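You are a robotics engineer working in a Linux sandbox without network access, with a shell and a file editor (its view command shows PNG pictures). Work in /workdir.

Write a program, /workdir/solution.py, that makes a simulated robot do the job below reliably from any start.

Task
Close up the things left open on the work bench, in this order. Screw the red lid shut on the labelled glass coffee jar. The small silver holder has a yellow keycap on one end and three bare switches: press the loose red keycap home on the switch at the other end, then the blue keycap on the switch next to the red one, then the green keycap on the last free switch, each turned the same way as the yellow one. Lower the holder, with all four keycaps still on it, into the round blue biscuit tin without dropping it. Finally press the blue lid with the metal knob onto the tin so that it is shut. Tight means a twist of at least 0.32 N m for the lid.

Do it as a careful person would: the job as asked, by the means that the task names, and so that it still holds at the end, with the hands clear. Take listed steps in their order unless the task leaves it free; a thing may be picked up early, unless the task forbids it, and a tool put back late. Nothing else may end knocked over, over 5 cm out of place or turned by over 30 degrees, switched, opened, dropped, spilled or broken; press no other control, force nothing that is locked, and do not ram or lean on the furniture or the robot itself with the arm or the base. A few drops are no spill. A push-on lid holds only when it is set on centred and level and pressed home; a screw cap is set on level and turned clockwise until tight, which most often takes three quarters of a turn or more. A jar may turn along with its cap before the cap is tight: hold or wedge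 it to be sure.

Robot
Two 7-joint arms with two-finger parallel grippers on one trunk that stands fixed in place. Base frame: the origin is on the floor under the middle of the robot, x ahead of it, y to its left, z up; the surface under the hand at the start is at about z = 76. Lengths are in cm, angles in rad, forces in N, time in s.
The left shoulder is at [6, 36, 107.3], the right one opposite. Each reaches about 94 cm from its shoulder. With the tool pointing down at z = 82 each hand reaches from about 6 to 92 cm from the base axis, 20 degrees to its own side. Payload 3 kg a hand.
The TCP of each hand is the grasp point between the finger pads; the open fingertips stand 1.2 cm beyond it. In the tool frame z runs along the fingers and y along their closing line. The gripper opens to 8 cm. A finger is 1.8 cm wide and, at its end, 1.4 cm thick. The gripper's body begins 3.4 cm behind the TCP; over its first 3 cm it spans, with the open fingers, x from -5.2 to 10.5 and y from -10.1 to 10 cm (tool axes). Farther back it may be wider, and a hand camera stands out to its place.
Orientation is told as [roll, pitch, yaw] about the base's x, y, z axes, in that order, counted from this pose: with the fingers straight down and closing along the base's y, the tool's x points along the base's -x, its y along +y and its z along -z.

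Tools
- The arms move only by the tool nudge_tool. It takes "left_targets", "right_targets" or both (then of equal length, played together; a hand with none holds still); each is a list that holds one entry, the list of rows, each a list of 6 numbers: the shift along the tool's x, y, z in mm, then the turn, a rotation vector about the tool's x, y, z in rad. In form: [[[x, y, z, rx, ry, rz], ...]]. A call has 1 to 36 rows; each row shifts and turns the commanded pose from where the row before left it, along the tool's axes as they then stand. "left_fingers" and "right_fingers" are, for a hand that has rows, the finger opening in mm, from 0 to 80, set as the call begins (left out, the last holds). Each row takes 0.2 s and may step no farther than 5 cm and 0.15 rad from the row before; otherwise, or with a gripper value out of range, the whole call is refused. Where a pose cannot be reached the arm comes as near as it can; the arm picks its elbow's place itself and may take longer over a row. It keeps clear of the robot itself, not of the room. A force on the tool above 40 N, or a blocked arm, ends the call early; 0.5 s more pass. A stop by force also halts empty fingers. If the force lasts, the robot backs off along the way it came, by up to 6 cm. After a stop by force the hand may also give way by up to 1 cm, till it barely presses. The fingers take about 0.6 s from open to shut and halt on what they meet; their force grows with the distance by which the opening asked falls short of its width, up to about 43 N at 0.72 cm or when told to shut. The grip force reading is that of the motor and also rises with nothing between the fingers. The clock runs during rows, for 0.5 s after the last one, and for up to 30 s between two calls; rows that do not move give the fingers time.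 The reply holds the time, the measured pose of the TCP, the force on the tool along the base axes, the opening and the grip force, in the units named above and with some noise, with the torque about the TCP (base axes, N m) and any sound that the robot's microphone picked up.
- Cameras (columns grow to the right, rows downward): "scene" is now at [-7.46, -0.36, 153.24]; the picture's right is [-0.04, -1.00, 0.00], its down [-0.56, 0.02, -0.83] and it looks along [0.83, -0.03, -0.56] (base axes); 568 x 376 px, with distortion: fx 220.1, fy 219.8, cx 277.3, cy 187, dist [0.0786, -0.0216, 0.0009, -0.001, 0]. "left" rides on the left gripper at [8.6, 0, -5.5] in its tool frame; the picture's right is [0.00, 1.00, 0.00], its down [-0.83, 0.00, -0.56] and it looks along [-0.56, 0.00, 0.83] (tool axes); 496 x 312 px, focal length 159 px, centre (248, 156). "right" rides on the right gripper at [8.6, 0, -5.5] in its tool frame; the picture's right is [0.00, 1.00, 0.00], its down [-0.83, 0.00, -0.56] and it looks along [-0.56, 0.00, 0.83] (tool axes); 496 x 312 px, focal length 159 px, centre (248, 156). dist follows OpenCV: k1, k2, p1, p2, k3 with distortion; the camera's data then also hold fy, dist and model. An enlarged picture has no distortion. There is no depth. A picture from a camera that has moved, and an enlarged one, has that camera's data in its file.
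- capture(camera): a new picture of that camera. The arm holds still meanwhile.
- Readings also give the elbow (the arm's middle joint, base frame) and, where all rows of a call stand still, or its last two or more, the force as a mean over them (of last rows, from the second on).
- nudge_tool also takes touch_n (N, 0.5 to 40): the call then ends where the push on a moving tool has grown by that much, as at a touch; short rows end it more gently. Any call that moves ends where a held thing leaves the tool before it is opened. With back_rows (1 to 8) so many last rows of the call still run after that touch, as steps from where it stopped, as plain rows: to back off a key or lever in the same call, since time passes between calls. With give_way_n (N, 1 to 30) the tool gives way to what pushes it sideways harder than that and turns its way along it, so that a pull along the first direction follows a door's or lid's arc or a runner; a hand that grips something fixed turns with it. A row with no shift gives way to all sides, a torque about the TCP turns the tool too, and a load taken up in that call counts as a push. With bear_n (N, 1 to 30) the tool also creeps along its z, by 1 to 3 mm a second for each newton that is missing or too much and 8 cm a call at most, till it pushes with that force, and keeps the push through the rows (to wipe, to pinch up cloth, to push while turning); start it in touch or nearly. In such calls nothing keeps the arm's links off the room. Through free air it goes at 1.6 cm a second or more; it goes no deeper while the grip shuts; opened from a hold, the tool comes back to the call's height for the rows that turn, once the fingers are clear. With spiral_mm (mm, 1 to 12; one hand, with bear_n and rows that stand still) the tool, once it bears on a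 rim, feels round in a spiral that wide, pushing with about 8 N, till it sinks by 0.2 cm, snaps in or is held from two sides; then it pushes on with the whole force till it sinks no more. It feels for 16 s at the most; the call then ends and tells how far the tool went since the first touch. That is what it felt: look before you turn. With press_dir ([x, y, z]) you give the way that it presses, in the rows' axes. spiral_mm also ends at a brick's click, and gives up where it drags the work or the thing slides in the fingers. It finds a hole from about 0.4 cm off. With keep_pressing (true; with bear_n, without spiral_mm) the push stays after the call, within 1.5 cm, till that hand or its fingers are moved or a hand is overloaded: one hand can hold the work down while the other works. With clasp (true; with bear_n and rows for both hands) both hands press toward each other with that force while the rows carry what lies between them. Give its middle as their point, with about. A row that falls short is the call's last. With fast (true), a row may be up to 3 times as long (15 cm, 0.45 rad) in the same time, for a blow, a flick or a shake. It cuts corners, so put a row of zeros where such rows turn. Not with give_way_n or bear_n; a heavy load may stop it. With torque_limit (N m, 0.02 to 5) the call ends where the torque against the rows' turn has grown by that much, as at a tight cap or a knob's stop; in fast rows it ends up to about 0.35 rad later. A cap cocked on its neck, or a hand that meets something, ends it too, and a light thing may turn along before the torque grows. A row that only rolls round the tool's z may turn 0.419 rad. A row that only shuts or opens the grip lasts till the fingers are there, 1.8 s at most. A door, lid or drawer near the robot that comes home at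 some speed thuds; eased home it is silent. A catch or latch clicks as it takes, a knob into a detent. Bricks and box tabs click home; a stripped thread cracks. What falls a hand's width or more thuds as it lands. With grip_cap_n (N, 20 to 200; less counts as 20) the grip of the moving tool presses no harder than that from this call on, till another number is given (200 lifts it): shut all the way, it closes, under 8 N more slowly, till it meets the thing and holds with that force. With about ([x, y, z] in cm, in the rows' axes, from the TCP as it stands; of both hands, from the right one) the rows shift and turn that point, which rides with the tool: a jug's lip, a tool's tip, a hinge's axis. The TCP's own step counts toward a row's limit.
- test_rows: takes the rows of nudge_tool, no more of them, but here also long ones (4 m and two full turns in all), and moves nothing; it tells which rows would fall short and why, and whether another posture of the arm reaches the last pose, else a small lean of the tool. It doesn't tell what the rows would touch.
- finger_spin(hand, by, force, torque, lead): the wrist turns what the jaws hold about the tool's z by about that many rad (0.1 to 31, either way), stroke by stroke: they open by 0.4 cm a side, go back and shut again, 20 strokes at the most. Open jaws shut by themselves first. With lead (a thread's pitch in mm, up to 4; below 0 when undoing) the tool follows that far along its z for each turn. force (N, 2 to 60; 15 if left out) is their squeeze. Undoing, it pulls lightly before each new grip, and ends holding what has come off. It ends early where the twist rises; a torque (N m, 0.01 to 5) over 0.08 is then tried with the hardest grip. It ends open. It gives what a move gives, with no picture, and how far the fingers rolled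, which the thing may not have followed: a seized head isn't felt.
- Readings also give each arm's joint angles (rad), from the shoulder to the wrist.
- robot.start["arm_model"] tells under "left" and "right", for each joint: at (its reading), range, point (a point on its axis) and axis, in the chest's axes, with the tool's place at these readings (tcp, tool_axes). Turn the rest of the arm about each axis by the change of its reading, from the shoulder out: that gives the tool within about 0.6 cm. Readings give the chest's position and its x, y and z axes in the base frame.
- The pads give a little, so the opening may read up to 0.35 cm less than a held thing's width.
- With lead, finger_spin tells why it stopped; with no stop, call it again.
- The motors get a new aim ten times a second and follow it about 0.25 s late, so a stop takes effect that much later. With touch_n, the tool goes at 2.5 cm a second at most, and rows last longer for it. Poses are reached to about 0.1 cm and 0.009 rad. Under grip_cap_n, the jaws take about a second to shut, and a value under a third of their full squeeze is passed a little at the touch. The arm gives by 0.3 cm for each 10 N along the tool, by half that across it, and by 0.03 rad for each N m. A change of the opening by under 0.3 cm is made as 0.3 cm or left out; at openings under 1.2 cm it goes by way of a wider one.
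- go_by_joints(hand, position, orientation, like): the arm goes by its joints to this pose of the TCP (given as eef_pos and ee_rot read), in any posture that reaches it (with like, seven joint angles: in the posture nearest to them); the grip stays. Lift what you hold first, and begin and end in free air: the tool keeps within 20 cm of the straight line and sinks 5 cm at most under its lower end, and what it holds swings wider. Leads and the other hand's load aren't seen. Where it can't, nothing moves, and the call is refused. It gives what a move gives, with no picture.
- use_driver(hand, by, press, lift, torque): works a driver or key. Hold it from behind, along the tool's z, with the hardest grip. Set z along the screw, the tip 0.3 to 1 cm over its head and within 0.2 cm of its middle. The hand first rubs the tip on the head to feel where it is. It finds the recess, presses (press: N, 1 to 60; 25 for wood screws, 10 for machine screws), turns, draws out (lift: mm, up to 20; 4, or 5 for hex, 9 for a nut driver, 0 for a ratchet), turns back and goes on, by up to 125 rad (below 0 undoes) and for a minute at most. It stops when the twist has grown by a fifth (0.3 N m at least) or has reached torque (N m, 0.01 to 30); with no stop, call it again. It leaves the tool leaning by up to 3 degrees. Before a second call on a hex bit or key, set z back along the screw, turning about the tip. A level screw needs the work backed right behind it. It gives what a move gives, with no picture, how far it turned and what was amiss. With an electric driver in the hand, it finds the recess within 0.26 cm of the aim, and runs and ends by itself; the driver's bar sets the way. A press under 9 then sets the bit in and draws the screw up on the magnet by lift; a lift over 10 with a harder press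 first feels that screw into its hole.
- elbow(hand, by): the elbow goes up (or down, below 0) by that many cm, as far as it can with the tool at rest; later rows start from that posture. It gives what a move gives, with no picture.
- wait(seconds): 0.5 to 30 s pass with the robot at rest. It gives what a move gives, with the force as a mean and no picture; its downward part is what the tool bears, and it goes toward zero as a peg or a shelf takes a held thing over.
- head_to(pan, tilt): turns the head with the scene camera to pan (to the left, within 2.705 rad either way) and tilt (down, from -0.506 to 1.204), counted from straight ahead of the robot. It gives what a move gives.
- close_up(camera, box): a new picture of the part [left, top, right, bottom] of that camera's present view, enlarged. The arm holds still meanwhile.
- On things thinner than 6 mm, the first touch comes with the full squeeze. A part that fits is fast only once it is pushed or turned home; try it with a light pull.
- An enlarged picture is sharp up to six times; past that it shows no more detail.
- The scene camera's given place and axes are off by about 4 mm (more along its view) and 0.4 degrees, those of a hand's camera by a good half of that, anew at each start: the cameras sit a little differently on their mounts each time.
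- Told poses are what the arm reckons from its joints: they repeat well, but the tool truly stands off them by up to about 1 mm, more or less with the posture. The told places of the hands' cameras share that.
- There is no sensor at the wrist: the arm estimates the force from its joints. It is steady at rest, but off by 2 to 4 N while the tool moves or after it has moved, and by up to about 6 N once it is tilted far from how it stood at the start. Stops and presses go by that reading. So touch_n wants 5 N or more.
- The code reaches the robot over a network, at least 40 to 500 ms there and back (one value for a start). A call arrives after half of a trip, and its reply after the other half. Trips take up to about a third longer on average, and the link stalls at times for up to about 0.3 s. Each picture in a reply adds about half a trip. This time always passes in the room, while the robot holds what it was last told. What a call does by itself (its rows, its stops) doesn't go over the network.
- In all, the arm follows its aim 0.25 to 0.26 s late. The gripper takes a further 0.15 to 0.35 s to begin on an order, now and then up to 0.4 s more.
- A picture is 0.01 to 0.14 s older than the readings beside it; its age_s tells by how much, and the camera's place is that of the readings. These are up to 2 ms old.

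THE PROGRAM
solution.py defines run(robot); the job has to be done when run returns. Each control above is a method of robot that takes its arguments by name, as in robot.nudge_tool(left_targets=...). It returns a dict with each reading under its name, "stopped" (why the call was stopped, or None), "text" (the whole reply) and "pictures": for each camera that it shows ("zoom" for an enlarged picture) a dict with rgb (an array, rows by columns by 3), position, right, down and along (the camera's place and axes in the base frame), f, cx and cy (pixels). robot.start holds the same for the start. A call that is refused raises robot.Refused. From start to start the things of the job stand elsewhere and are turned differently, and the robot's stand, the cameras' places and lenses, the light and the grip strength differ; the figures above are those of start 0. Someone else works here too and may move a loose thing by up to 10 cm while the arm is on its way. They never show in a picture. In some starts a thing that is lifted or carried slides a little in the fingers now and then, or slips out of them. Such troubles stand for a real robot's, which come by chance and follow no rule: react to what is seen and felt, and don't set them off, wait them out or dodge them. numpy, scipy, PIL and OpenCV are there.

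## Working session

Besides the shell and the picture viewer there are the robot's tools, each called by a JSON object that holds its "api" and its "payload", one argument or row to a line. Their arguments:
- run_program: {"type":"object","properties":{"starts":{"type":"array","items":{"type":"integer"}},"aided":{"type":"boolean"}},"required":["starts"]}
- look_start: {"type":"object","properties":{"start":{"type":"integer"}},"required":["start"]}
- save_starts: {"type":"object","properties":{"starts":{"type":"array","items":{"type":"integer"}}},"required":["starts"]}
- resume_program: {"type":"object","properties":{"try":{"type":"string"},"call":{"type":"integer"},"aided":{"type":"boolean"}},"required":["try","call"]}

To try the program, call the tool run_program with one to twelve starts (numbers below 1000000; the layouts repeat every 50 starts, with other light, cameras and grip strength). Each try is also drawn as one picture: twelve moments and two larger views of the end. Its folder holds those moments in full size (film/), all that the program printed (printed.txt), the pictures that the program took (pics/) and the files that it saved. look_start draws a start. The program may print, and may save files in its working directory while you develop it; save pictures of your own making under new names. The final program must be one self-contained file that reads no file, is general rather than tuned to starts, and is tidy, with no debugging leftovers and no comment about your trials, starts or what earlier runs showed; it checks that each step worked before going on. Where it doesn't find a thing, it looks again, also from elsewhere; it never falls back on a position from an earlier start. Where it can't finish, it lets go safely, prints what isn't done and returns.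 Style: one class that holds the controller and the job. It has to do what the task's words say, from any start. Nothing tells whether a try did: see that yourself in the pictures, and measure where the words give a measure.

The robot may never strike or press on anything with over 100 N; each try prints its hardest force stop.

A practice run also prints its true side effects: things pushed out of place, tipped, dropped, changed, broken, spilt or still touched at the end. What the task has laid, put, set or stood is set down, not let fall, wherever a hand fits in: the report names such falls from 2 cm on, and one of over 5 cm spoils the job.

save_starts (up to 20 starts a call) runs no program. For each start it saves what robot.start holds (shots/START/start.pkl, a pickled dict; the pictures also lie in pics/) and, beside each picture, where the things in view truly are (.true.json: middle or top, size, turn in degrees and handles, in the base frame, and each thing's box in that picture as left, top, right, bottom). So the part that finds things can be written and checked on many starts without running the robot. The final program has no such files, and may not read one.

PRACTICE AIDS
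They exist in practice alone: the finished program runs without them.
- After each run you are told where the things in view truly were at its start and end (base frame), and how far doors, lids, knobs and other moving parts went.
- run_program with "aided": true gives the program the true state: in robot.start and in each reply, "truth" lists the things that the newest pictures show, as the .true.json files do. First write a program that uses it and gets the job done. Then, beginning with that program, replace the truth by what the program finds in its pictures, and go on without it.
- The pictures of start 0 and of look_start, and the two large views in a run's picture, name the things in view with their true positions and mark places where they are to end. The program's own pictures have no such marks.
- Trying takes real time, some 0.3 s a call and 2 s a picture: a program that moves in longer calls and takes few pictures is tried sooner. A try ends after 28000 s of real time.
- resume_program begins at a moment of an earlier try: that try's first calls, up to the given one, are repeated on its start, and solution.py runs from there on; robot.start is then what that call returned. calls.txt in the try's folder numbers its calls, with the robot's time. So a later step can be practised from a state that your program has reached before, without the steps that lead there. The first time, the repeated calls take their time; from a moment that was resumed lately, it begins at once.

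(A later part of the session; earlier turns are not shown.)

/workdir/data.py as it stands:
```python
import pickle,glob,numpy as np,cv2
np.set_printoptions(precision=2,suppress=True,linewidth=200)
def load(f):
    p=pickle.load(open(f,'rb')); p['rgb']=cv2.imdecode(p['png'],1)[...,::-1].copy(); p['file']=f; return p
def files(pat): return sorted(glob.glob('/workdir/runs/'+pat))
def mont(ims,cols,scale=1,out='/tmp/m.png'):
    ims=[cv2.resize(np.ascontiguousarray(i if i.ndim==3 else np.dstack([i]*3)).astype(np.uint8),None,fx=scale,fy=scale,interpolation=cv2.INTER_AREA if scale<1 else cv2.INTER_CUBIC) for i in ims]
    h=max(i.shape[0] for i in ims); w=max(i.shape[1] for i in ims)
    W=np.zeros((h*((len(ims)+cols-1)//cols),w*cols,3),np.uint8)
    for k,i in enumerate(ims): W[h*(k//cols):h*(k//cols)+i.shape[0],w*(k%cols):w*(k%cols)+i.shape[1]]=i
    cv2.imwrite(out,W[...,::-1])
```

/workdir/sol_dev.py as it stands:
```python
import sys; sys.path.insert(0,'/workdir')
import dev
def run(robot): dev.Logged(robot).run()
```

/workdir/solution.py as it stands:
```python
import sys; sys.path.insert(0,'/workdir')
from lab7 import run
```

```bash
cd /workdir && for d in runs/053_*; do echo $d; grep -nE "ERR|locate|TROUBLE|take|set_down|leant" $d/log.txt | head -40 | cut -c1-220; done
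```

```text
runs/053_start51
46:      locate Q 0.58 [54.36 52.44 76.    0.    0.    0.  ]
47:      ERR left jar [0.06 0.14] yaw 0.000 tilt 0 seen 0.0 76.0 [76.0, 92.3]
75: 56 152.8 l travel<fetch<relocate [54.43 52.46 98.65 -0.    0.    0.  ] F [-0.6, 0.9, 1.0] Tz -0.11 g 8.01 0.1  
77:      locate Q 0.83 [54.89 52.38 76.    0.    0.    0.  ]
78:      ERR left jar [0.59 0.08] yaw 0.000 tilt 0 seen 0.0 76.0 [76.0, 92.3]
79: 58 153.9 l take<fetch<relocate [55.   52.38 98.67 -0.    0.    0.  ] F [-0.1, 0.8, -0.2] Tz -0.16 g 8.01 0.0  
80: 59 157.7 l lower<take<fetch [55.06 52.43 91.57 -0.    0.    0.  ] F [-1.6, 1.0, 0.4] Tz -0.08 g 8.01 0.0  
81: 60 158.6 l settle<take<fetch [54.88 52.42 91.62  0.    0.   -0.  ] F [-2.4, 1.1, 0.3] Tz -0.1 g 8.01 0.1  
82: 61 160.6 l set_fingers<take<fetch [54.92 52.34 91.63  0.    0.    0.  ] F [-2.3, 0.1, 0.0] Tz -0.09 g 5.85 35.8  
83: 62 162.7 l travel<set_down<relocate [61.85 49.45 92.1   0.    0.    0.  ] F [-1.3, 1.0, -5.5] Tz 0.01 g 5.85 35.8 ([61.2, 49.4, 84.6], 0) 
84: 63 164.7 l lower<set_down<relocate [61.86 49.47 91.64  0.    0.    0.  ] F [-1.3, 1.4, -4.9] Tz 0.0 g 5.85 36.6 ([61.2, 49.4, 84.2], 0) ['stopped in row 6 (left hand): the force on the tool changed by as much as was 
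86: 65 168.0 l let_go<set_down<relocate [61.87 49.46 95.63  0.    0.    0.  ] F [1.1, 1.8, -1.2] Tz -0.1 g 8.01 0.0  
88:      locate Q 0.84 [61.93 49.47 76.    0.    0.    0.  ]
89:      ERR left jar [0.63 0.07] yaw 0.000 tilt 0 seen 0.0 76.0 [76.0, 92.3]
92:      locate Q 0.70 [49.17 24.06 76.    0.    0.    0.  ]
93:      ERR left red lid [0.17 0.06] yaw 0.000 tilt 0 seen 0.0 76.0 [76.0, 78.6]
94: 69 173.0 l take<fetch<put_lid_on [49.15 24.06 86.    0.    0.    0.  ] F [-0.3, 1.8, 1.0] Tz -0.12 g 8.01 0.1  
95: 70 177.2 l lower<take<fetch [49.23 24.02 78.13  0.    0.    0.  ] F [-0.6, 1.2, 1.0] Tz -0.08 g 8.01 0.0  
96: 71 178.1 l settle<take<fetch [49.22 24.02 78.03  0.    0.    0.  ] F [0.1, 1.4, 0.8] Tz -0.06 g 8.01 0.0  
97: 72 179.0 l settle<take<fetch [49.23 24.03 78.04  0.    0.    0.  ] F [0.2, 1.4, 1.0] Tz -0.07 g 8.01 0.0  
98: 73 180.0 l settle<take<fetch [49.1  24.1  78.04  0.    0.    0.  ] F [0.1, 1.2, 1.0] Tz -0.09 g 8.01 0.2  
99: 74 181.9 l set_fingers<take<fetch [49.11 24.11 77.99  0.    0.    0.  ] F [-0.1, 1.4, 0.8] Tz -0.1 g 6.51 35.7  
102:      locate Q 0.75 [61.27 49.63 76.    0.    0.    0.  ]
103:      ERR left jar [-0.03  0.23] yaw 0.000 tilt 0 seen 0.0 76.0 [76.0, 92.3]
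119:      locate Q 0.72 [61.46 49.57 76.    0.    0.    0.  ]
120:      ERR left jar [0.16 0.07] yaw 0.000 tilt 0 seen 0.0 76.0 [76.0, 92.3]
121: 91 221.7 l take<fetch<tighten_lid [61.52 49.58 99.08  1.04  0.01 -0.  ] F [-1.6, 1.5, 0.4] Tz -0.01 g 8.01 0.0  
122: 92 225.5 l lower<take<fetch [61.44 49.56 92.    1.04  0.01 -0.  ] F [-0.4, 0.2, 0.6] Tz 0.01 g 8.01 0.0  
123: 93 227.6 l set_fingers<take<fetch [61.47 49.57 92.    1.04  0.01  0.  ] F [-2.1, -0.1, -0.1] Tz -0.01 g 6.51 36.1  
142:112 275.1 l travel<fetch<relocate [52.28 36.05 99.1   0.01 -0.   -0.  ] F [-0.3, 1.8, 0.3] Tz -0.07 g 7.98 0.0  
144:      locate Q 0.48 [52.66 35.88 76.    0.    0.    0.  ]
145:      ERR left jar [0.16 0.18] yaw 0.000 tilt 0 seen 0.0 76.0 [76.0, 92.3]
146:114 276.3 l take<fetch<relocate [52.62 35.94 99.1   0.01 -0.    0.  ] F [-0.8, 1.8, 0.1] Tz -0.09 g 7.98 0.2  
147:115 280.1 l lower<take<fetch [52.63 35.87 92.03  0.01 -0.   -0.  ] F [-1.3, 0.7, -0.5] Tz 0.1 g 7.98 0.0  
148:116 282.2 l set_fingers<take<fetch [52.63 35.82 92.03  0.01 -0.    0.  ] F [-1.1, -0.1, -0.1] Tz 0.09 g 6.48 35.5  
149:117 285.5 l travel<set_down<relocate [54.41 52.56 92.6   0.24 -0.   -0.  ] F [-0.6, 1.3, -4.7] Tz 0.08 g 6.48 35.7 ([54.3, 52.5, 84.7], 0) 
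150:118 287.5 l lower<set_down<relocate [54.38 52.54 92.04  0.24 -0.   -0.  ] F [-1.0, 1.5, -4.8] Tz -0.02 g 6.48 35.5 ([54.2, 52.5, 84.2], 0) ['stopped in row 6 (left hand): the force on the tool changed by as much as w
152:120 290.8 l let_go<set_down<relocate [54.4  52.54 96.03  0.24 -0.   -0.  ] F [-1.0, 1.6, 0.3] Tz -0.05 g 7.98 0.1  
154:      locate Q 0.50 [54.36 52.53 76.    0.24  0.    0.  ]
155:      ERR left jar [0.16 0.03] yaw 0.000 tilt 0 seen 0.0 76.0 [76.0, 92.3]
runs/053_start62
46:      locate Q 1.00 [57.46 27.9  76.    0.    0.    0.  ]
47:      ERR left jar [-0.04 -0.  ] yaw 0.000 tilt 0 seen 0.0 76.0 [76.0, 92.3]
77: 58 175.8 l travel<fetch<relocate [57.57 27.94 98.64 -0.01 -0.    0.  ] F [0.5, 0.2, -0.1] Tz 0.06 g 8.0 0.3  
79:      locate Q 0.61 [57.9  27.79 76.    0.    0.    0.  ]
80:      ERR left jar [ 0.4  -0.11] yaw 0.000 tilt 0 seen 0.0 76.0 [76.0, 92.3]
81: 60 177.8 l take<fetch<relocate [58.   27.78 98.62 -0.01 -0.    0.  ] F [0.1, 0.7, 0.5] Tz 0.1 g 8.0 0.0  
82: 61 182.0 l lower<take<fetch [58.03 27.82 91.58 -0.01 -0.    0.  ] F [1.5, 0.4, 0.5] Tz 0.16 g 8.0 0.0  
83: 62 183.1 l settle<take<fetch [57.91 27.83 91.58  0.   -0.    0.  ] F [1.6, -0.3, 0.4] Tz 0.2 g 8.0 0.0  
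84: 63 185.5 l set_fingers<take<fetch [57.91 27.87 91.59  0.   -0.    0.  ] F [1.3, 0.3, 0.6] Tz 0.2 g 5.86 30.2  
85: 64 187.9 l travel<set_down<relocate [54.52 20.45 92.15  0.    0.   -0.  ] F [1.1, 1.2, -4.8] Tz 0.13 g 5.86 30.1 ([54.1, 20.5, 84.7], 0) 
86: 65 190.2 l lower<set_down<relocate [54.54 20.42 91.6   0.    0.    0.  ] F [-0.5, 0.4, -2.8] Tz 0.2 g 5.86 30.1 ([54.1, 20.4, 84.2], 0) ['stopped in row 6 (left hand): the force on the tool changed by as much as was 
88: 67 194.1 l let_go<set_down<relocate [54.5  20.42 95.6   0.    0.    0.  ] F [1.1, 0.0, 0.1] Tz 0.04 g 7.96 0.0  
90:      locate Q 0.77 [54.54 20.32 76.    0.    0.    0.  ]
91:      ERR left jar [ 0.44 -0.08] yaw 0.000 tilt 0 seen 0.0 76.0 [76.0, 92.3]
94:      locate Q 0.97 [44.   13.89 76.    0.    0.    0.  ]
95:      ERR left red lid [ 0.   -0.11] yaw 0.000 tilt 0 seen 0.0 76.0 [76.0, 78.6]
96: 71 199.8 l take<fetch<put_lid_on [43.95 13.89 86.01  0.    0.    0.  ] F [1.0, -0.1, -0.6] Tz 0.17 g 7.96 0.0  
97: 72 204.4 l lower<take<fetch [43.98 13.91 78.1   0.    0.    0.  ] F [0.4, 1.5, 0.6] Tz 0.22 g 7.96 0.1  
98: 73 206.8 l set_fingers<take<fetch [43.97 13.91 78.11  0.    0.    0.  ] F [0.3, 1.6, 0.7] Tz 0.23 g 6.5 30.0  
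101:      locate Q 0.91 [54.   20.41 76.    0.    0.    0.  ]
102:      ERR left jar [-0.1   0.01] yaw 0.000 tilt 0 seen 0.0 76.0 [76.0, 92.3]
115:      locate Q 0.91 [53.99 20.29 76.    0.    0.    0.  ]
116:      ERR left jar [-0.01 -0.11] yaw 0.000 tilt 0 seen 0.0 76.0 [76.0, 92.3]
117: 87 245.6 l take<fetch<tighten_lid [54.04 20.25 99.09  1.05  0.    0.  ] F [0.1, 0.2, 1.1] Tz 0.08 g 8.0 0.1  
118: 88 249.8 l lower<take<fetch [53.98 20.24 92.04  1.05  0.    0.  ] F [0.8, 0.9, 0.9] Tz 0.22 g 8.0 0.0  
119: 89 250.9 l settle<take<fetch [53.98 20.25 92.05  1.05  0.    0.  ] F [0.8, 0.9, 0.9] Tz 0.22 g 8.0 0.1  
120: 90 253.3 l set_fingers<take<fetch [53.97 20.25 92.04  1.05  0.    0.  ] F [0.9, 0.7, 1.3] Tz 0.17 g 6.5 29.4  
136:106 298.6 l travel<fetch<relocate [54.02 20.29 99.07  0.    0.   -0.  ] F [0.9, 0.9, -0.4] Tz 0.16 g 8.0 0.1  
138:      locate Q 0.86 [53.99 20.21 76.    0.    0.    0.  ]
139:      ERR left jar [-0.01 -0.09] yaw 0.000 tilt 0 seen 0.0 76.0 [76.0, 92.3]
140:108 300.5 l take<fetch<relocate [54.02 20.2  99.08  0.    0.   -0.  ] F [1.1, 1.3, 0.0] Tz 0.13 g 8.0 0.1  
141:109 304.7 l lower<take<fetch [53.98 20.24 92.08  0.   -0.   -0.  ] F [0.6, 0.1, 1.1] Tz 0.27 g 8.0 0.2  
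142:110 307.0 l set_fingers<take<fetch [53.98 20.24 92.08  0.    0.   -0.  ] F [0.7, 0.0, 0.8] Tz 0.26 g 6.5 30.0  
143:111 309.4 l travel<set_down<relocate [57.44 27.77 92.55  0.21  0.    0.  ] F [-0.1, 0.1, -4.1] Tz 0.18 g 6.5 29.9 ([57.5, 27.8, 84.6], 0) 
144:112 311.6 l lower<set_down<relocate [57.46 27.76 92.07  0.21  0.    0.  ] F [1.3, -0.5, -4.5] Tz 0.14 g 6.5 29.9 ([57.5, 27.8, 84.2], 0) ['stopped in row 6 (left hand): the force on the tool changed by as much as was
146:114 315.6 l let_go<set_down<relocate [57.41 27.71 96.07  0.21  0.    0.  ] F [-0.1, 0.6, 0.7] Tz 0.07 g 8.0 0.2  
148:      locate Q 0.72 [57.46 27.74 76.    0.2   0.    0.  ]
149:      ERR left jar [-0.04 -0.06] yaw 0.000 tilt 0 seen 0.0 76.0 [76.0, 92.3]
runs/053_start73
49:      locate Q 0.56 [66.5  46.94 76.    0.    0.    0.  ]
50:      ERR left jar [0.   0.14] yaw 0.000 tilt 0 seen 0.0 76.0 [76.0, 92.3]
78: 59 167.7 l travel<fetch<relocate [66.63 46.98 98.63 -0.    0.    0.  ] F [-1.8, -0.4, -1.4] Tz 0.02 g 7.99 0.1  
80:      locate Q 0.70 [67.03 46.75 76.    0.    0.    0.  ]
81:      ERR left jar [ 0.53 -0.05] yaw 0.000 tilt 0 seen 0.0 76.0 [76.0, 92.3]
82: 61 169.4 l take<fetch<relocate [67.14 46.75 98.67 -0.    0.    0.  ] F [-1.8, -0.2, -0.5] Tz -0.14 g 7.99 0.1  
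83: 62 173.5 l lower<take<fetch [67.17 46.73 91.58 -0.    0.    0.  ] F [-0.8, 0.1, 0.7] Tz 0.14 g 7.99 0.1  
84: 63 174.5 l settle<take<fetch [67.08 46.77 91.61 -0.    0.    0.  ] F [-0.3, -1.1, 0.7] Tz 0.14 g 7.99 0.1  
85: 64 176.8 l set_fingers<take<fetch [67.08 46.79 91.61  0.    0.    0.  ] F [-1.1, -1.4, 0.2] Tz 0.12 g 5.92 42.9  
86: 65 179.1 l travel<set_down<relocate [63.51 39.41 92.14  0.01  0.    0.  ] F [0.0, 0.0, -4.4] Tz 0.04 g 5.92 43.5 ([62.9, 39.5, 84.7], 0) 
87: 66 181.2 l lower<set_down<relocate [63.54 39.44 91.6   0.01  0.    0.  ] F [-1.3, -1.0, -3.7] Tz 0.05 g 5.92 42.7 ([63.0, 39.5, 84.2], 0) ['stopped in row 6 (left hand): the force on the tool changed by as much as wa
89: 68 184.9 l let_go<set_down<relocate [63.5  39.45 95.57  0.01  0.    0.  ] F [-0.1, -0.3, -1.4] Tz 0.01 g 7.99 0.1  
91:      locate Q 0.75 [63.63 39.46 76.    0.    0.    0.  ]
92:      ERR left jar [ 0.63 -0.04] yaw 0.000 tilt 0 seen 0.0 76.0 [76.0, 92.3]
95:      locate Q 0.88 [49.13 23.98 76.    0.    0.    0.  ]
96:      ERR left red lid [ 0.13 -0.02] yaw 0.000 tilt 0 seen 0.0 76.0 [76.0, 78.6]
97: 72 190.5 l take<fetch<put_lid_on [49.07 24.07 85.97 -0.   -0.    0.  ] F [-0.8, 0.0, -0.3] Tz 0.06 g 7.99 0.1  
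98: 73 195.0 l lower<take<fetch [49.1  24.1  78.03 -0.    0.    0.  ] F [-1.4, -1.2, -0.1] Tz -0.01 g 7.99 0.0  
99: 74 196.1 l settle<take<fetch [49.13 24.01 78.07 -0.01 -0.    0.  ] F [-0.8, -0.8, -1.2] Tz 0.04 g 7.99 0.1  
100: 75 198.3 l set_fingers<take<fetch [49.12 24.02 78.06 -0.   -0.    0.  ] F [-0.8, -0.8, -1.3] Tz 0.04 g 6.49 43.6  
103:      locate Q 0.89 [62.98 39.55 76.    0.    0.    0.  ]
104:      ERR left jar [-0.02  0.05] yaw 0.000 tilt 0 seen 0.0 76.0 [76.0, 92.3]
117:      locate Q 0.86 [63.31 39.62 76.    0.    0.    0.  ]
118:      ERR left jar [0.11 0.02] yaw 0.000 tilt 0 seen 0.0 76.0 [76.0, 92.3]
119: 89 236.0 l take<fetch<tighten_lid [63.29 39.62 99.1   1.04 -0.    0.  ] F [0.5, -0.7, -0.7] Tz 0.03 g 7.99 0.1  
120: 90 240.1 l lower<take<fetch [63.33 39.55 92.04  1.04 -0.    0.  ] F [-0.4, -0.6, 1.8] Tz 0.01 g 7.99 0.0  
121: 91 241.1 l settle<take<fetch [63.33 39.56 92.06  1.05 -0.   -0.  ] F [0.0, -1.2, 1.6] Tz 0.0 g 7.99 0.1  
122: 92 242.2 l settle<take<fetch [63.32 39.68 92.14  1.05 -0.   -0.  ] F [0.1, -0.7, 0.8] Tz -0.1 g 7.99 0.0  
123: 93 243.2 l settle<take<fetch [63.33 39.61 92.08  1.04  0.01 -0.  ] F [-1.1, -1.2, 1.2] Tz 0.02 g 7.99 0.0  
124: 94 245.7 l set_fingers<take<fetch [63.3  39.6  92.09  1.04  0.01 -0.01] F [-2.1, -1.1, 1.2] Tz 0.07 g 6.46 42.7  
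142:112 301.8 l travel<fetch<relocate [59.91 30.72 99.07  0.01 -0.   -0.  ] F [-1.0, -1.0, -0.1] Tz -0.03 g 7.99 0.0  
145:      locate Q 0.61 [59.88 30.61 76.    0.    0.    0.  ]
146:      ERR left jar [0.08 0.01] yaw 0.000 tilt 0 seen 0.0 76.0 [76.0, 92.3]
147:115 304.5 l take<fetch<relocate [59.91 30.58 99.07  0.    0.01 -0.  ] F [0.0, 0.5, 0.4] Tz -0.06 g 7.99 0.1  
148:116 308.6 l lower<take<fetch [59.93 30.57 92.01  0.    0.01 -0.  ] F [-1.5, -0.3, 0.2] Tz 0.02 g 7.99 0.0  
149:117 309.7 l settle<take<fetch [59.87 30.61 92.07  0.   -0.   -0.  ] F [-0.9, -2.0, 0.3] Tz 0.04 g 7.99 0.0  
150:118 311.9 l set_fingers<take<fetch [59.87 30.59 92.09  0.   -0.   -0.  ] F [-1.3, -1.5, 1.1] Tz 0.06 g 6.49 43.1  
151:119 315.4 l travel<set_down<relocate [66.74 46.97 92.6   0.56 -0.   -0.  ] F [-1.5, -0.6, -4.3] Tz -0.1 g 6.49 43.2 ([66.7, 46.9, 84.6], 0) 
152:120 317.7 l lower<set_down<relocate [66.79 46.98 92.11  0.56 -0.   -0.  ] F [0.5, -0.5, -5.8] Tz -0.1 g 6.49 42.8 ([66.7, 46.9, 84.2], 0) ['stopped in row 6 (left hand): the force on the tool changed by as much as wa
154:122 321.4 l let_go<set_down<relocate [66.78 46.95 96.13  0.56 -0.   -0.  ] F [-0.6, -0.8, -0.3] Tz -0.15 g 7.99 0.0  
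```

```bash
cd /workdir && cp sol_dev.py solution.py && cat chk.py
```

```text
"""independent check of runs from the logged truth"""
import sys,re,glob
from data import *
from job import tool_axes,heading,wrap
for d in sorted(glob.glob('/workdir/runs/'+sys.argv[1]+'*')):
    L=open(d+'/log.txt').read().split('\n'); out=[d.split('/')[-1]]
    fs=sorted(glob.glob(d+'/p*_z_tin.pkl'))
    if fs:
        T=pickle.load(open(fs[-1],'rb'))['truth']
        if 'holder' in T and 'yellow keycap' in T:
            H=T['holder']; u=heading(np.radians(H['yaw']))
            for c in ('red','blue','green','yellow'):
                t=T.get(c+' keycap')
                out.append('%s %.1f/%.1f/%d'%(c[0],np.subtract(t['centre'],H['centre'])@u,t['centre'][2]-H['centre'][2],np.degrees(wrap(np.radians(t['yaw']-T['yellow keycap']['yaw'])))) if t else c+'?')
            out.append('Htilt %s'%H['tilt'])
    tz=[re.search(r'Tz (\S+)',l).group(1) for l in L if 'twist_tight<' in l and 'stopped' in l and 'set_fingers' not in l]
    out.append('Tz '+','.join(tz)); out.append('snaps %d'%sum('heard: snap' in l for l in L))
    out.append('presses %d'%sum('lay_on_switch' in l and 'set_fingers<' in l for l in L)); out.append('putback %d'%sum('lower<put_back' in l for l in L))
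    out.append('other '+str(set(re.findall(r'heard: (?!snap)[^\']*',' '.join(L)))))
    prev=None
    for l in L:
        m=re.match(r'\s*(\d+)\s+\S+ ([lr]) (\S+) \[(.*?)\].* g (\S+) \S+ \(\[(.*?)\], (\d+)\)',l)
        if m:
            pose=np.array(m[4].split(),float); o=tool_axes(pose).T@(np.array(m[6].split(','),float)-pose[:3])
            if prev is not None and np.linalg.norm(o-prev[0])>.3 and not re.search('lower|pack_holder|press|coax|run_lid',m[3].split('<')[0]): out.append('\n    slide %s %s %s -> %s tilt %s->%s g %s'%(m[1],m[3],prev[0],o,prev[1],m[7],m[5]))
            prev=(o,m[7])
        elif re.match(r'\s*\d+\s+\S+ [lr] ',l): prev=None
    print(*out)
```

{"api": "run_program", "payload": {
  "starts": [32,39,30,82,89,83,87,85,86,81],
  "aided": true
}}

```text
start 32: the program ran to its end; ended at 730 s after 348 calls; force stops 0; side effects: none; picture: runs/054_start32/film.png
truly, at the start (base frame, cm): coffee jar middle [51.0, 7.3, 84.1], turned -145.0 degrees; keycap holder middle [68.3, 8.3, 77.0], turned 3.0 degrees; biscuit tin middle [70.0, -22.0, 80.2], turned -90.0 degrees; lid middle [50.5, -11.0, 77.7], turned -90.0 degrees; lid middle [49.0, 19.0, 77.3], turned -90.0 degrees; blue keycap middle [61.0, 15.0, 76.5], turned 0.0 degrees; yellow keycap middle [72.2, 8.5, 78.5], turned 3.0 degrees; red keycap middle [69.0, 15.0, 76.5], turned 0.0 degrees; power bank box middle [92.8, 4.4, 136.5], turned -69.0 degrees
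truly, at the end (base frame, cm): coffee jar middle [50.9, 7.1, 84.1], turned -145.0 degrees; keycap holder middle [72.9, -19.5, 77.4], turned -60.0 degrees; biscuit tin middle [69.7, -22.3, 80.2], turned -91.0 degrees; cross screwdriver middle [45.0, -60.0, 77.5], turned -90.0 degrees; game controller middle [55.9, -57.0, 78.2], turned -90.0 degrees
truly, parts that move: spare blue thumb stick turns from 0 (shut) to 22 (open) degrees: 0 at the start, 0 to 0 on the way, 0 at the end; spare orange thumb stick turns from 0 (shut) to 22 (open) degrees: 0 at the start, 0 to 0 on the way, 0 at the end; spare direction pad slides from 0 (shut) to 2 (open) mm: -0 at the start, -0 to -0 on the way, -0 at the end; charger switch turns from 10 (shut) to -10 (open) degrees: 10 at the start, 10 to 10 on the way, 10 at the end; test button slides from 0 (shut) to 2 (open) mm: -0 at the start, -0 to -0 on the way, -0 at the end; spare back bumper slides from 0 (shut) to 1 (open) mm: -0 at the start, -0 to -0 on the way, -0 at the end; tester bay spring slides from 0 (shut) to 3 (open) mm: -0 at the start, -0 to -0 on the way, -0 at the end; left dock contact slides from 0 (shut) to 2 (open) mm: -0 at the start, -0 to -0 on the way, -0 at the end

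start 39: the program ran to its end; ended at 671 s after 393 calls; force stops 0; side effects: none; picture: runs/054_start39/film.png
truly, at the start (base frame, cm): coffee jar middle [53.9, 46.9, 84.1], turned -155.0 degrees; keycap holder middle [66.5, 4.5, 77.0], turned -11.0 degrees; biscuit tin middle [65.0, -22.0, 80.2], turned -90.0 degrees; microfibre cloth middle [90.9, 32.4, 127.0], its own corners [[77.4, 49.3, 122.8], [77.9, 17.1, 122.3], [106.2, 16.1, 127.4], [106.4, 48.5, 127.3]], 94% lying open; test button middle [70.0, 31.2, 78.1], slid to -0.0 (shut 0.0, open 0.2); cell tester middle [70.0, 29.0, 77.8], turned -90.0 degrees; charger switch middle [72.0, 41.6, 78.9], turned to 10.0 degrees (shut 10.0, open -10.0); red keycap middle [64.0, 15.0, 76.5], turned 0.0 degrees; lid middle [45.5, -11.0, 77.7], turned -90.0 degrees; blue keycap middle [56.0, 15.0, 76.5], turned 0.0 degrees; lid middle [44.0, 19.0, 77.3], turned -90.0 degrees; power bank box middle [87.8, 4.4, 136.5], turned -69.0 degrees; cell charger middle [77.0, 45.0, 78.1], turned -90.0 degrees; rechargeable cell middle [85.9, 31.8, 76.9], turned 7.0 degrees; rechargeable cell middle [86.2, 28.9, 76.9], turned 7.0 degrees; rechargeable cell middle [85.5, 34.7, 76.9], turned 7.0 degrees
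truly, at the end (base frame, cm): coffee jar middle [53.8, 46.7, 84.1], turned -153.0 degrees; keycap holder middle [62.7, -25.5, 77.4], turned -45.0 degrees; biscuit tin middle [65.5, -21.8, 80.2], turned -90.0 degrees; lid middle [53.8, 46.7, 91.3], turned 112.0 degrees; cross screwdriver middle [40.0, -60.0, 77.5], turned -90.0 degrees; spare blue thumb stick middle [52.2, -54.0, 81.1], turned to 0.0 degrees (shut 0.0, open 22.0); spare orange thumb stick middle [52.2, -59.7, 81.1], turned to 0.0 degrees (shut 0.0, open 22.0); spare direction pad middle [53.1, -52.1, 80.3], slid to -0.0 (shut 0.0, open 0.2); game controller middle [50.9, -57.0, 78.2], turned -90.0 degrees; kitchen scale tare button middle [63.4, -57.5, 77.9], slid to -0.0 (shut 0.0, open 0.2)
truly, parts that move: test button slides from 0 (shut) to 2 (open) mm: -0 at the start, -0 to -0 on the way, -0 at the end; charger switch turns from 10 (shut) to -10 (open) degrees: 10 at the start, 10 to 10 on the way, 10 at the end; spare blue thumb stick turns from 0 (shut) to 22 (open) degrees: 0 at the start, 0 to 0 on the way, 0 at the end; spare orange thumb stick turns from 0 (shut) to 22 (open) degrees: 0 at the start, 0 to 0 on the way, 0 at the end; spare direction pad slides from 0 (shut) to 2 (open) mm: -0 at the start, -0 to -0 on the way, -0 at the end; spare back bumper slides from 0 (shut) to 1 (open) mm: -0 at the start, -0 to -0 on the way, -0 at the end; kitchen scale tare button slides from 0 (shut) to 2 (open) mm: -0 at the start, -0 to -0 on the way, -0 at the end; spare brake trigger slides from 0 (shut) to 4 (open) mm: -0 at the start, -0 to -0 on the way, -0 at the end

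start 30: the program ran to its end; ended at 766 s after 398 calls; force stops 0; side effects: none; picture: runs/054_start30/film.png
truly, at the start (base frame, cm): coffee jar middle [39.4, 2.4, 84.1], turned 65.0 degrees; keycap holder middle [62.9, 0.9, 77.0], turned 116.0 degrees; biscuit tin middle [65.0, -27.0, 80.2], turned -90.0 degrees; spare direction pad middle [53.1, -57.1, 80.3], slid to -0.0 (shut 0.0, open 0.2); spare blue thumb stick middle [52.2, -59.0, 81.1], turned to 0.0 degrees (shut 0.0, open 22.0); spare back bumper middle [55.5, -58.0, 79.8], slid to -0.0 (shut 0.0, open 0.1); spare brake trigger middle [56.0, -57.6, 78.8], slid to -0.0 (shut 0.0, open 0.4); yellow keycap middle [61.2, 4.4, 78.5], turned 116.0 degrees; blue keycap middle [56.0, 10.0, 76.5], turned 0.0 degrees; red keycap middle [64.0, 10.0, 76.5], turned 0.0 degrees; spare orange thumb stick middle [52.2, -64.7, 81.1], turned to 0.0 degrees (shut 0.0, open 22.0); game controller middle [50.9, -62.0, 78.2], turned -90.0 degrees; kitchen scale middle [72.0, -57.0, 76.9], turned -90.0 degrees; lid middle [44.0, 14.0, 77.3], turned -90.0 degrees; kitchen scale tare button middle [63.4, -62.5, 77.9], slid to -0.0 (shut 0.0, open 0.2); lid middle [45.5, -16.0, 77.7], turned -90.0 degrees
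truly, at the end (base frame, cm): coffee jar middle [39.5, 2.4, 84.1], turned 66.0 degrees; keycap holder middle [68.6, -25.3, 77.4], turned 105.0 degrees; biscuit tin middle [64.6, -27.2, 80.2], turned -90.0 degrees; cross screwdriver middle [40.0, -65.0, 77.5], turned -90.0 degrees; game controller middle [50.9, -62.0, 78.2], turned -90.0 degrees; sticky notes middle [63.5, 62.0, 76.5], turned -85.0 degrees
truly, parts that move: spare direction pad slides from 0 (shut) to 2 (open) mm: -0 at the start, -0 to -0 on the way, -0 at the end; spare blue thumb stick turns from 0 (shut) to 22 (open) degrees: 0 at the start, 0 to 0 on the way, 0 at the end; spare back bumper slides from 0 (shut) to 1 (open) mm: -0 at the start, -0 to -0 on the way, -0 at the end; spare brake trigger slides from 0 (shut) to 4 (open) mm: -0 at the start, -0 to -0 on the way, -0 at the end; spare orange thumb stick turns from 0 (shut) to 22 (open) degrees: 0 at the start, 0 to 0 on the way, 0 at the end; kitchen scale tare button slides from 0 (shut) to 2 (open) mm: -0 at the start, -0 to -0 on the way, -0 at the end; spare next bumper slides from 0 (shut) to 1 (open) mm: -0 at the start, -0 to -0 on the way, -0 at the end; test button slides from 0 (shut) to 2 (open) mm: -0 at the start, -0 to -0 on the way, -0 at the end

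start 82: the program ran to its end; ended at 997 s after 584 calls; force stops 0; side effects: none; picture: runs/054_start82/film.png
truly, at the start (base frame, cm): coffee jar middle [51.0, 7.3, 84.1], turned -145.0 degrees; keycap holder middle [68.3, 8.3, 77.0], turned 3.0 degrees; biscuit tin middle [70.0, -22.0, 80.2], turned -90.0 degrees; spare direction pad middle [58.1, -52.1, 80.3], slid to -0.0 (shut 0.0, open 0.2); spare blue thumb stick middle [57.2, -53.9, 81.1], turned to 0.0 degrees (shut 0.0, open 22.0); spare back bumper middle [60.5, -53.0, 79.8], slid to -0.0 (shut 0.0, open 0.1); test button middle [75.0, 31.2, 78.1], slid to -0.0 (shut 0.0, open 0.2); blue keycap middle [61.0, 15.0, 76.5], turned 0.0 degrees; red keycap middle [69.0, 15.0, 76.5], turned 0.0 degrees; cell tester middle [75.0, 29.0, 77.8], turned -90.0 degrees; yellow keycap middle [72.2, 8.5, 78.5], turned 3.0 degrees; lid middle [49.0, 19.0, 77.3], turned -90.0 degrees; microfibre cloth middle [95.9, 32.4, 127.0], its own corners [[82.4, 49.3, 122.8], [82.9, 17.1, 122.3], [111.2, 16.2, 127.4], [111.4, 48.5, 127.3]], 94% lying open; lid middle [50.5, -11.0, 77.7], turned -90.0 degrees; spare orange thumb stick middle [57.2, -59.6, 81.1], turned to 0.0 degrees (shut 0.0, open 22.0); game controller middle [55.9, -57.0, 78.2], turned -90.0 degrees
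truly, at the end (base frame, cm): coffee jar middle [51.3, 7.4, 84.1], turned -138.0 degrees; keycap holder middle [73.4, -19.8, 77.4], turned -60.0 degrees; biscuit tin middle [69.8, -22.3, 80.2], turned -92.0 degrees; cross screwdriver middle [45.0, -60.0, 77.5], turned -90.0 degrees; game controller middle [55.9, -57.0, 78.2], turned -90.0 degrees
truly, parts that move: spare direction pad slides from 0 (shut) to 2 (open) mm: -0 at the start, -0 to -0 on the way, -0 at the end; spare blue thumb stick turns from 0 (shut) to 22 (open) degrees: 0 at the start, 0 to 0 on the way, 0 at the end; spare back bumper slides from 0 (shut) to 1 (open) mm: -0 at the start, -0 to -0 on the way, -0 at the end; test button slides from 0 (shut) to 2 (open) mm: -0 at the start, -0 to -0 on the way, -0 at the end; spare orange thumb stick turns from 0 (shut) to 22 (open) degrees: 0 at the start, 0 to 0 on the way, 0 at the end; charger switch turns from 10 (shut) to -10 (open) degrees: 10 at the start, 10 to 10 on the way, 10 at the end; spare next bumper slides from 0 (shut) to 1 (open) mm: -0 at the start, -0 to -0 on the way, -0 at the end; tester bay spring slides from 0 (shut) to 3 (open) mm: -0 at the start, -0 to -0 on the way, -0 at the end
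trouble: the blue keycap lies awkwardly

start 89: the program ran to its end; ended at 579 s after 308 calls; force stops 0; side effects: none; picture: runs/054_start89/film.png
truly, at the start (base frame, cm): coffee jar middle [53.9, 46.9, 84.1], turned -155.0 degrees; keycap holder middle [66.5, 4.5, 77.0], turned -11.0 degrees; biscuit tin middle [65.0, -22.0, 80.2], turned -90.0 degrees; notebook middle [93.8, -24.1, 127.6], turned -93.0 degrees; lid middle [44.0, 19.0, 77.3], turned -90.0 degrees; green keycap middle [64.0, -5.0, 76.5], turned 0.0 degrees; microfibre cloth middle [90.9, 32.4, 127.0], its own corners [[77.4, 49.3, 122.8], [77.9, 17.1, 122.3], [106.2, 16.2, 127.4], [106.4, 48.5, 127.3]], 94% lying open; lid middle [45.5, -11.0, 77.7], turned -90.0 degrees; test button middle [70.0, 31.2, 78.1], slid to -0.0 (shut 0.0, open 0.2); blue keycap middle [56.0, 15.0, 76.5], turned 0.0 degrees; cell tester middle [70.0, 29.0, 77.8], turned -90.0 degrees; power bank box middle [87.8, 4.4, 136.5], turned -69.0 degrees; charger switch middle [72.0, 41.6, 78.9], turned to 10.0 degrees (shut 10.0, open -10.0); controller dock middle [84.0, -31.0, 78.1], turned -90.0 degrees; red keycap middle [64.0, 15.0, 76.5], turned 0.0 degrees; spray bottle trigger middle [102.5, -13.8, 98.5], turned to -0.0 degrees (shut 0.0, open 20.0)
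truly, at the end (base frame, cm): coffee jar middle [54.0, 47.0, 84.1], turned -154.0 degrees; keycap holder middle [62.9, -25.3, 77.4], turned -43.0 degrees; biscuit tin middle [65.7, -21.5, 80.2], turned -90.0 degrees; lid middle [54.0, 47.0, 91.3], turned 108.0 degrees; cross screwdriver middle [40.0, -60.0, 77.5], turned -90.0 degrees; spare blue thumb stick middle [52.2, -53.9, 81.1], turned to 0.0 degrees (shut 0.0, open 22.0); spare orange thumb stick middle [52.2, -59.6, 81.1], turned to 0.0 degrees (shut 0.0, open 22.0); spare direction pad middle [53.1, -52.1, 80.3], slid to -0.0 (shut 0.0, open 0.2); game controller middle [50.9, -57.0, 78.2], turned -90.0 degrees; kitchen scale tare button middle [63.4, -57.5, 77.9], slid to -0.0 (shut 0.0, open 0.2)
truly, parts that move: test button slides from 0 (shut) to 2 (open) mm: -0 at the start, -0 to -0 on the way, -0 at the end; charger switch turns from 10 (shut) to -10 (open) degrees: 10 at the start, 10 to 10 on the way, 10 at the end; spray bottle trigger turns from 0 (shut) to 20 (open) degrees: -0 at the start, -0 to -0 on the way, -0 at the end; spare blue thumb stick turns from 0 (shut) to 22 (open) degrees: 0 at the start, 0 to 0 on the way, 0 at the end; spare orange thumb stick turns from 0 (shut) to 22 (open) degrees: 0 at the start, 0 to 0 on the way, 0 at the end; spare direction pad slides from 0 (shut) to 2 (open) mm: -0 at the start, -0 to -0 on the way, -0 at the end; spare back bumper slides from 0 (shut) to 1 (open) mm: -0 at the start, -0 to -0 on the way, -0 at the end; spare next bumper slides from 0 (shut) to 1 (open) mm: -0 at the start, -0 to -0 on the way, -0 at the end

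start 83: the program ran to its end; ended at 731 s after 394 calls; force stops 0; side effects: none; picture: runs/054_start83/film.png
truly, at the start (base frame, cm): coffee jar middle [65.3, 22.9, 84.1], turned 139.0 degrees; keycap holder middle [70.5, 3.6, 77.0], turned 100.0 degrees; biscuit tin middle [75.0, -22.0, 80.2], turned -90.0 degrees; lid middle [55.5, -11.0, 77.7], turned -90.0 degrees; lid middle [54.0, 19.0, 77.3], turned -90.0 degrees; blue keycap middle [66.0, 15.0, 76.5], turned 0.0 degrees; yellow keycap middle [69.8, 7.4, 78.5], turned 100.0 degrees; red keycap middle [74.0, 15.0, 76.5], turned 0.0 degrees; cell tester middle [80.0, 29.0, 77.8], turned -90.0 degrees; spare direction pad middle [63.1, -52.1, 80.3], slid to -0.0 (shut 0.0, open 0.2); green keycap middle [74.0, -5.0, 76.5], turned 0.0 degrees; spare blue thumb stick middle [62.2, -54.0, 81.1], turned to 0.0 degrees (shut 0.0, open 22.0)
truly, at the end (base frame, cm): coffee jar middle [65.7, 22.9, 84.1], turned 140.0 degrees; keycap holder middle [78.8, -20.2, 77.4], turned 105.0 degrees; biscuit tin middle [75.0, -22.0, 80.2], turned -90.0 degrees; cross screwdriver middle [50.0, -60.0, 77.5], turned -90.0 degrees; game controller middle [60.9, -57.0, 78.2], turned -90.0 degrees
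truly, parts that move: spare direction pad slides from 0 (shut) to 2 (open) mm: -0 at the start, -0 to -0 on the way, -0 at the end; spare blue thumb stick turns from 0 (shut) to 22 (open) degrees: 0 at the start, 0 to 0 on the way, 0 at the end; spare orange thumb stick turns from 0 (shut) to 22 (open) degrees: 0 at the start, 0 to 0 on the way, 0 at the end; charger switch turns from 10 (shut) to -10 (open) degrees: 10 at the start, 10 to 10 on the way, 10 at the end; test button slides from 0 (shut) to 2 (open) mm: -0 at the start, -0 to -0 on the way, -0 at the end; spare back bumper slides from 0 (shut) to 1 (open) mm: -0 at the start, -0 to -0 on the way, -0 at the end; tester bay spring slides from 0 (shut) to 3 (open) mm: -0 at the start, -0 to -0 on the way, -0 at the end; left dock contact slides from 0 (shut) to 2 (open) mm: -0 at the start, -0 to -0 on the way, -0 at the end

start 87: the program ran to its end; ended at 561 s after 283 calls; force stops 0; side effects: none; picture: runs/054_start87/film.png
truly, at the start (base frame, cm): coffee jar middle [45.1, 38.2, 84.1], turned -1.0 degrees; keycap holder middle [73.8, 6.4, 77.0], turned -66.0 degrees; biscuit tin middle [70.0, -22.0, 80.2], turned -90.0 degrees; lid middle [50.5, -11.0, 77.7], turned -90.0 degrees; lid middle [49.0, 19.0, 77.3], turned -90.0 degrees; green keycap middle [69.0, -5.0, 76.5], turned 0.0 degrees; blue keycap middle [61.0, 15.0, 76.5], turned 0.0 degrees; test button middle [75.0, 31.2, 78.1], slid to -0.0 (shut 0.0, open 0.2); yellow keycap middle [75.4, 2.8, 78.5], turned -66.0 degrees; cell tester middle [75.0, 29.0, 77.8], turned -90.0 degrees; red keycap middle [69.0, 15.0, 76.5], turned 0.0 degrees; charger switch middle [77.0, 41.6, 78.9], turned to 10.0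 degrees (shut 10.0, open -10.0); controller dock middle [89.0, -31.0, 78.1], turned -90.0 degrees; spare direction pad middle [58.1, -52.1, 80.3], slid to -0.0 (shut 0.0, open 0.2); spare back bumper middle [60.5, -53.0, 79.8], slid to -0.0 (shut 0.0, open 0.1); spare blue thumb stick middle [57.2, -54.0, 81.1], turned to 0.0 degrees (shut 0.0, open 22.0)
truly, at the end (base frame, cm): coffee jar middle [45.0, 38.5, 84.1], turned -13.0 degrees; keycap holder middle [73.1, -19.6, 77.4], turned -60.0 degrees; biscuit tin middle [69.7, -22.2, 80.2], turned -90.0 degrees; lid middle [45.0, 38.5, 91.3], turned 89.0 degrees; cross screwdriver middle [45.0, -60.0, 77.5], turned -90.0 degrees; game controller middle [55.9, -57.0, 78.2], turned -90.0 degrees
truly, parts that move: test button slides from 0 (shut) to 2 (open) mm: -0 at the start, -0 to -0 on the way, -0 at the end; charger switch turns from 10 (shut) to -10 (open) degrees: 10 at the start, 10 to 10 on the way, 10 at the end; spare direction pad slides from 0 (shut) to 2 (open) mm: -0 at the start, -0 to -0 on the way, -0 at the end; spare back bumper slides from 0 (shut) to 1 (open) mm: -0 at the start, -0 to -0 on the way, -0 at the end; spare blue thumb stick turns from 0 (shut) to 22 (open) degrees: 0 at the start, 0 to 0 on the way, 0 at the end; spare orange thumb stick turns from 0 (shut) to 22 (open) degrees: 0 at the start, 0 to 0 on the way, 0 at the end; spare next bumper slides from 0 (shut) to 1 (open) mm: -0 at the start, -0 to -0 on the way, -0 at the end; spare brake trigger slides from 0 (shut) to 4 (open) mm: -0 at the start, -0 to -0 on the way, -0 at the end

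start 85: the program ran to its end; ended at 639 s after 340 calls; force stops 0; side effects: none; picture: runs/054_start85/film.png
truly, at the start (base frame, cm): coffee jar middle [48.0, 38.0, 84.1], turned 106.0 degrees; keycap holder middle [59.0, 6.4, 77.0], turned 141.0 degrees; biscuit tin middle [65.0, -22.0, 80.2], turned -90.0 degrees; lid middle [45.5, -11.0, 77.7], turned -90.0 degrees; lid middle [44.0, 19.0, 77.3], turned -90.0 degrees; blue keycap middle [56.0, 15.0, 76.5], turned 0.0 degrees; yellow keycap middle [56.0, 8.8, 78.5], turned 141.0 degrees; red keycap middle [64.0, 15.0, 76.5], turned 0.0 degrees; cell tester middle [70.0, 29.0, 77.8], turned -90.0 degrees; green keycap middle [64.0, -5.0, 76.5], turned 0.0 degrees; spare direction pad middle [53.1, -52.1, 80.3], slid to -0.0 (shut 0.0, open 0.2); spare blue thumb stick middle [52.2, -54.0, 81.1], turned to 0.0 degrees (shut 0.0, open 22.0); charger switch middle [72.0, 41.6, 78.9], turned to 10.0 degrees (shut 10.0, open -10.0)
truly, at the end (base frame, cm): coffee jar middle [48.2, 38.4, 84.1], turned 107.0 degrees; keycap holder middle [62.5, -25.5, 77.4], turned 135.0 degrees; biscuit tin middle [65.3, -21.8, 80.2], turned -90.0 degrees; lid middle [48.2, 38.4, 91.3], turned 101.0 degrees; cross screwdriver middle [40.0, -60.0, 77.5], turned -90.0 degrees; game controller middle [50.9, -57.0, 78.2], turned -90.0 degrees
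truly, parts that move: spare direction pad slides from 0 (shut) to 2 (open) mm: -0 at the start, -0 to -0 on the way, -0 at the end; spare blue thumb stick turns from 0 (shut) to 22 (open) degrees: 0 at the start, 0 to 0 on the way, 0 at the end; charger switch turns from 10 (shut) to -10 (open) degrees: 10 at the start, 10 to 10 on the way, 10 at the end; spare orange thumb stick turns from 0 (shut) to 22 (open) degrees: 0 at the start, 0 to 0 on the way, 0 at the end; test button slides from 0 (shut) to 2 (open) mm: -0 at the start, -0 to -0 on the way, -0 at the end; tester bay spring slides from 0 (shut) to 3 (open) mm: -0 at the start, -0 to -0 on the way, -0 at the end; spare back bumper slides from 0 (shut) to 1 (open) mm: -0 at the start, -0 to -0 on the way, -0 at the end; spare brake trigger slides from 0 (shut) to 4 (open) mm: -0 at the start, -0 to -0 on the way, -0 at the end

start 86: the program ran to its end; ended at 600 s after 322 calls; force stops 0; side effects: none; picture: runs/054_start86/film.png
truly, at the start (base frame, cm): coffee jar middle [67.1, 46.4, 84.1], turned -91.0 degrees; keycap holder middle [74.3, 1.7, 77.0], turned 19.0 degrees; biscuit tin middle [75.0, -22.0, 80.2], turned -90.0 degrees; lid middle [54.0, 19.0, 77.3], turned -90.0 degrees; lid middle [55.5, -11.0, 77.7], turned -90.0 degrees; blue keycap middle [66.0, 15.0, 76.5], turned 0.0 degrees; red keycap middle [74.0, 15.0, 76.5], turned 0.0 degrees
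truly, at the end (base frame, cm): coffee jar middle [67.3, 46.7, 84.1], turned -90.0 degrees; keycap holder middle [78.8, -20.2, 77.4], turned 104.0 degrees; biscuit tin middle [74.9, -22.0, 80.2], turned -90.0 degrees; cross screwdriver middle [50.0, -60.0, 77.5], turned -90.0 degrees; lid middle [67.3, 46.7, 91.3], turned 106.0 degrees; spare orange thumb stick middle [62.2, -59.6, 81.1], turned to 0.0 degrees (shut 0.0, open 22.0); game controller middle [60.9, -57.0, 78.2], turned -90.0 degrees
truly, parts that move: spare blue thumb stick turns from 0 (shut) to 22 (open) degrees: 0 at the start, 0 to 0 on the way, 0 at the end; spare orange thumb stick turns from 0 (shut) to 22 (open) degrees: 0 at the start, 0 to 0 on the way, 0 at the end; spare direction pad slides from 0 (shut) to 2 (open) mm: -0 at the start, -0 to -0 on the way, -0 at the end; test button slides from 0 (shut) to 2 (open) mm: -0 at the start, -0 to -0 on the way, -0 at the end; spare back bumper slides from 0 (shut) to 1 (open) mm: -0 at the start, -0 to -0 on the way, -0 at the end; tester bay spring slides from 0 (shut) to 3 (open) mm: -0 at the start, -0 to -0 on the way, -0 at the end; charger switch turns from 10 (shut) to -10 (open) degrees: 10 at the start, 10 to 10 on the way, 10 at the end; charger bay one spring slides from 0 (shut) to 3 (open) mm: -0 at the start, -0 to -0 on the way, -0 at the end

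start 81: the program ran to its end; ended at 636 s after 287 calls; force stops 1, the hardest at 40 N; side effects: none; picture: runs/054_start81/film.png
truly, at the start (base frame, cm): coffee jar middle [59.6, 45.0, 84.1], turned -162.0 degrees; keycap holder middle [65.9, 8.6, 77.0], turned -164.0 degrees; biscuit tin middle [65.0, -22.0, 80.2], turned -90.0 degrees; lid middle [44.0, 19.0, 77.3], turned -90.0 degrees; test button middle [70.0, 31.2, 78.1], slid to -0.0 (shut 0.0, open 0.2); cell tester middle [70.0, 29.0, 77.8], turned -90.0 degrees; blue keycap middle [56.0, 15.0, 76.5], turned 0.0 degrees; red keycap middle [64.0, 15.0, 76.5], turned 0.0 degrees; charger switch middle [72.0, 41.6, 78.9], turned to 10.0 degrees (shut 10.0, open -10.0); lid middle [45.5, -11.0, 77.7], turned -90.0 degrees; yellow keycap middle [62.1, 7.5, 78.5], turned -164.0 degrees; green keycap middle [64.0, -5.0, 76.5], turned 0.0 degrees; cell charger middle [77.0, 45.0, 78.1], turned -90.0 degrees; microfibre cloth middle [90.9, 32.4, 127.0], its own corners [[77.4, 49.3, 122.8], [77.9, 17.1, 122.3], [106.2, 16.1, 127.4], [106.4, 48.5, 127.3]], 94% lying open; rechargeable cell middle [85.5, 34.7, 76.9], turned 7.0 degrees; rechargeable cell middle [85.9, 31.8, 76.9], turned 7.0 degrees
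truly, at the end (base frame, cm): coffee jar middle [59.8, 44.8, 84.1], turned -161.0 degrees; keycap holder middle [62.9, -25.3, 77.4], turned 135.0 degrees; biscuit tin middle [65.6, -21.5, 80.2], turned -90.0 degrees; cross screwdriver middle [40.0, -60.0, 77.5], turned -90.0 degrees; lid middle [59.8, 44.8, 91.3], turned 108.0 degrees; game controller middle [50.9, -57.0, 78.2], turned -90.0 degrees
truly, parts that move: test button slides from 0 (shut) to 2 (open) mm: -0 at the start, -0 to -0 on the way, -0 at the end; charger switch turns from 10 (shut) to -10 (open) degrees: 10 at the start, 10 to 10 on the way, 10 at the end; spare blue thumb stick turns from 0 (shut) to 22 (open) degrees: 0 at the start, 0 to 0 on the way, 0 at the end; spare orange thumb stick turns from 0 (shut) to 22 (open) degrees: 0 at the start, 0 to 0 on the way, 0 at the end; spare direction pad slides from 0 (shut) to 2 (open) mm: -0 at the start, -0 to -0 on the way, -0 at the end; spare back bumper slides from 0 (shut) to 1 (open) mm: -0 at the start, -0 to -0 on the way, -0 at the end; kitchen scale tare button slides from 0 (shut) to 2 (open) mm: -0 at the start, -0 to -0 on the way, -0 at the end; spare brake trigger slides from 0 (shut) to 4 (open) mm: -0 at the start, -0 to -0 on the way, -0 at the end
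```

```bash
cd /workdir && python chk.py 054 | cut -c1-260; grep -nE "TROUBLE|leant|DRIFT|REFUSED|above|40 N" runs/054_*/log.txt | cut -c1-300
```

```text
054_start30 r -3.9/1.5/-2 b -1.2/1.5/0 g 1.4/1.5/0 y 3.9/1.5/0 Htilt 0 Tz 0.03,-0.16,-0.12 snaps 4 presses 3 putback 8 other set()
054_start32 r -3.9/1.5/0 b -1.3/1.5/0 g 1.3/1.5/6 y 3.9/1.5/0 Htilt 0 Tz -0.37,-0.23 snaps 4 presses 3 putback 3 other set()
054_start39 r -3.9/1.5/0 b -1.3/1.5/0 g 1.3/1.5/0 y 4.0/1.5/0 Htilt 0 Tz 0.22,0.13 snaps 4 presses 3 putback 8 other set()
054_start81 r -3.8/1.5/0 b -1.3/1.5/-2 g 1.3/1.5/0 y 3.9/1.5/0 Htilt 0 Tz -0.01,-0.37 snaps 4 presses 3 putback 2 other set()
054_start82 r -3.9/1.5/0 b -1.3/1.5/0 g 1.3/1.5/0 y 3.9/1.5/0 Htilt 0 Tz 0.1,-0.19 snaps 4 presses 3 putback 13 other set()
054_start83 r -3.9/1.5/0 b -1.2/1.5/-4 g 1.3/1.5/0 y 3.9/1.5/0 Htilt 0 Tz 0.0,-0.01 snaps 4 presses 3 putback 4 other set()
054_start85 r -3.9/1.5/0 b -1.3/1.5/0 g 1.3/1.5/0 y 4.0/1.5/0 Htilt 0 Tz -0.3,-0.06 snaps 4 presses 3 putback 4 other set() 
    slide 287 lay_on_switch<fit_keycap<_run_code [0.04 0.06 0.82] -> [ 0.04 -0.02  0.52] tilt 8->0 g 1.67
054_start86 r -3.9/1.5/0 b -1.3/1.5/-9 g 1.2/1.5/0 y 3.9/1.5/0 Htilt 0 Tz -0.08,0.11 snaps 4 presses 3 putback 3 other set()
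054_start87 r -3.9/1.5/0 b -1.3/1.5/0 g 1.3/1.5/0 y 3.9/1.5/0 Htilt 0 Tz 0.17,-0.05 snaps 4 presses 3 putback 1 other set()
054_start89 r -3.9/1.5/0 b -1.3/1.5/0 g 1.3/1.5/0 y 4.0/1.5/0 Htilt 0 Tz -0.13,-0.04 snaps 4 presses 3 putback 3 other set()
runs/054_start81/log.txt:193:135 329.1 l set_fingers<pinch_keycap<take [63.87 14.82 77.31 -0.   -0.    0.  ] F [-0.3, -0.5, -0.1] Tz -0.1 g 1.66 4.7  ['stopped in row 1 (left hand): the force on the tool passed its limit at 40 N (the readings are from after the ']
runs/054_start82/log.txt:319:TROUBLE Trouble('the blue keycap lies awkwardly') 
```

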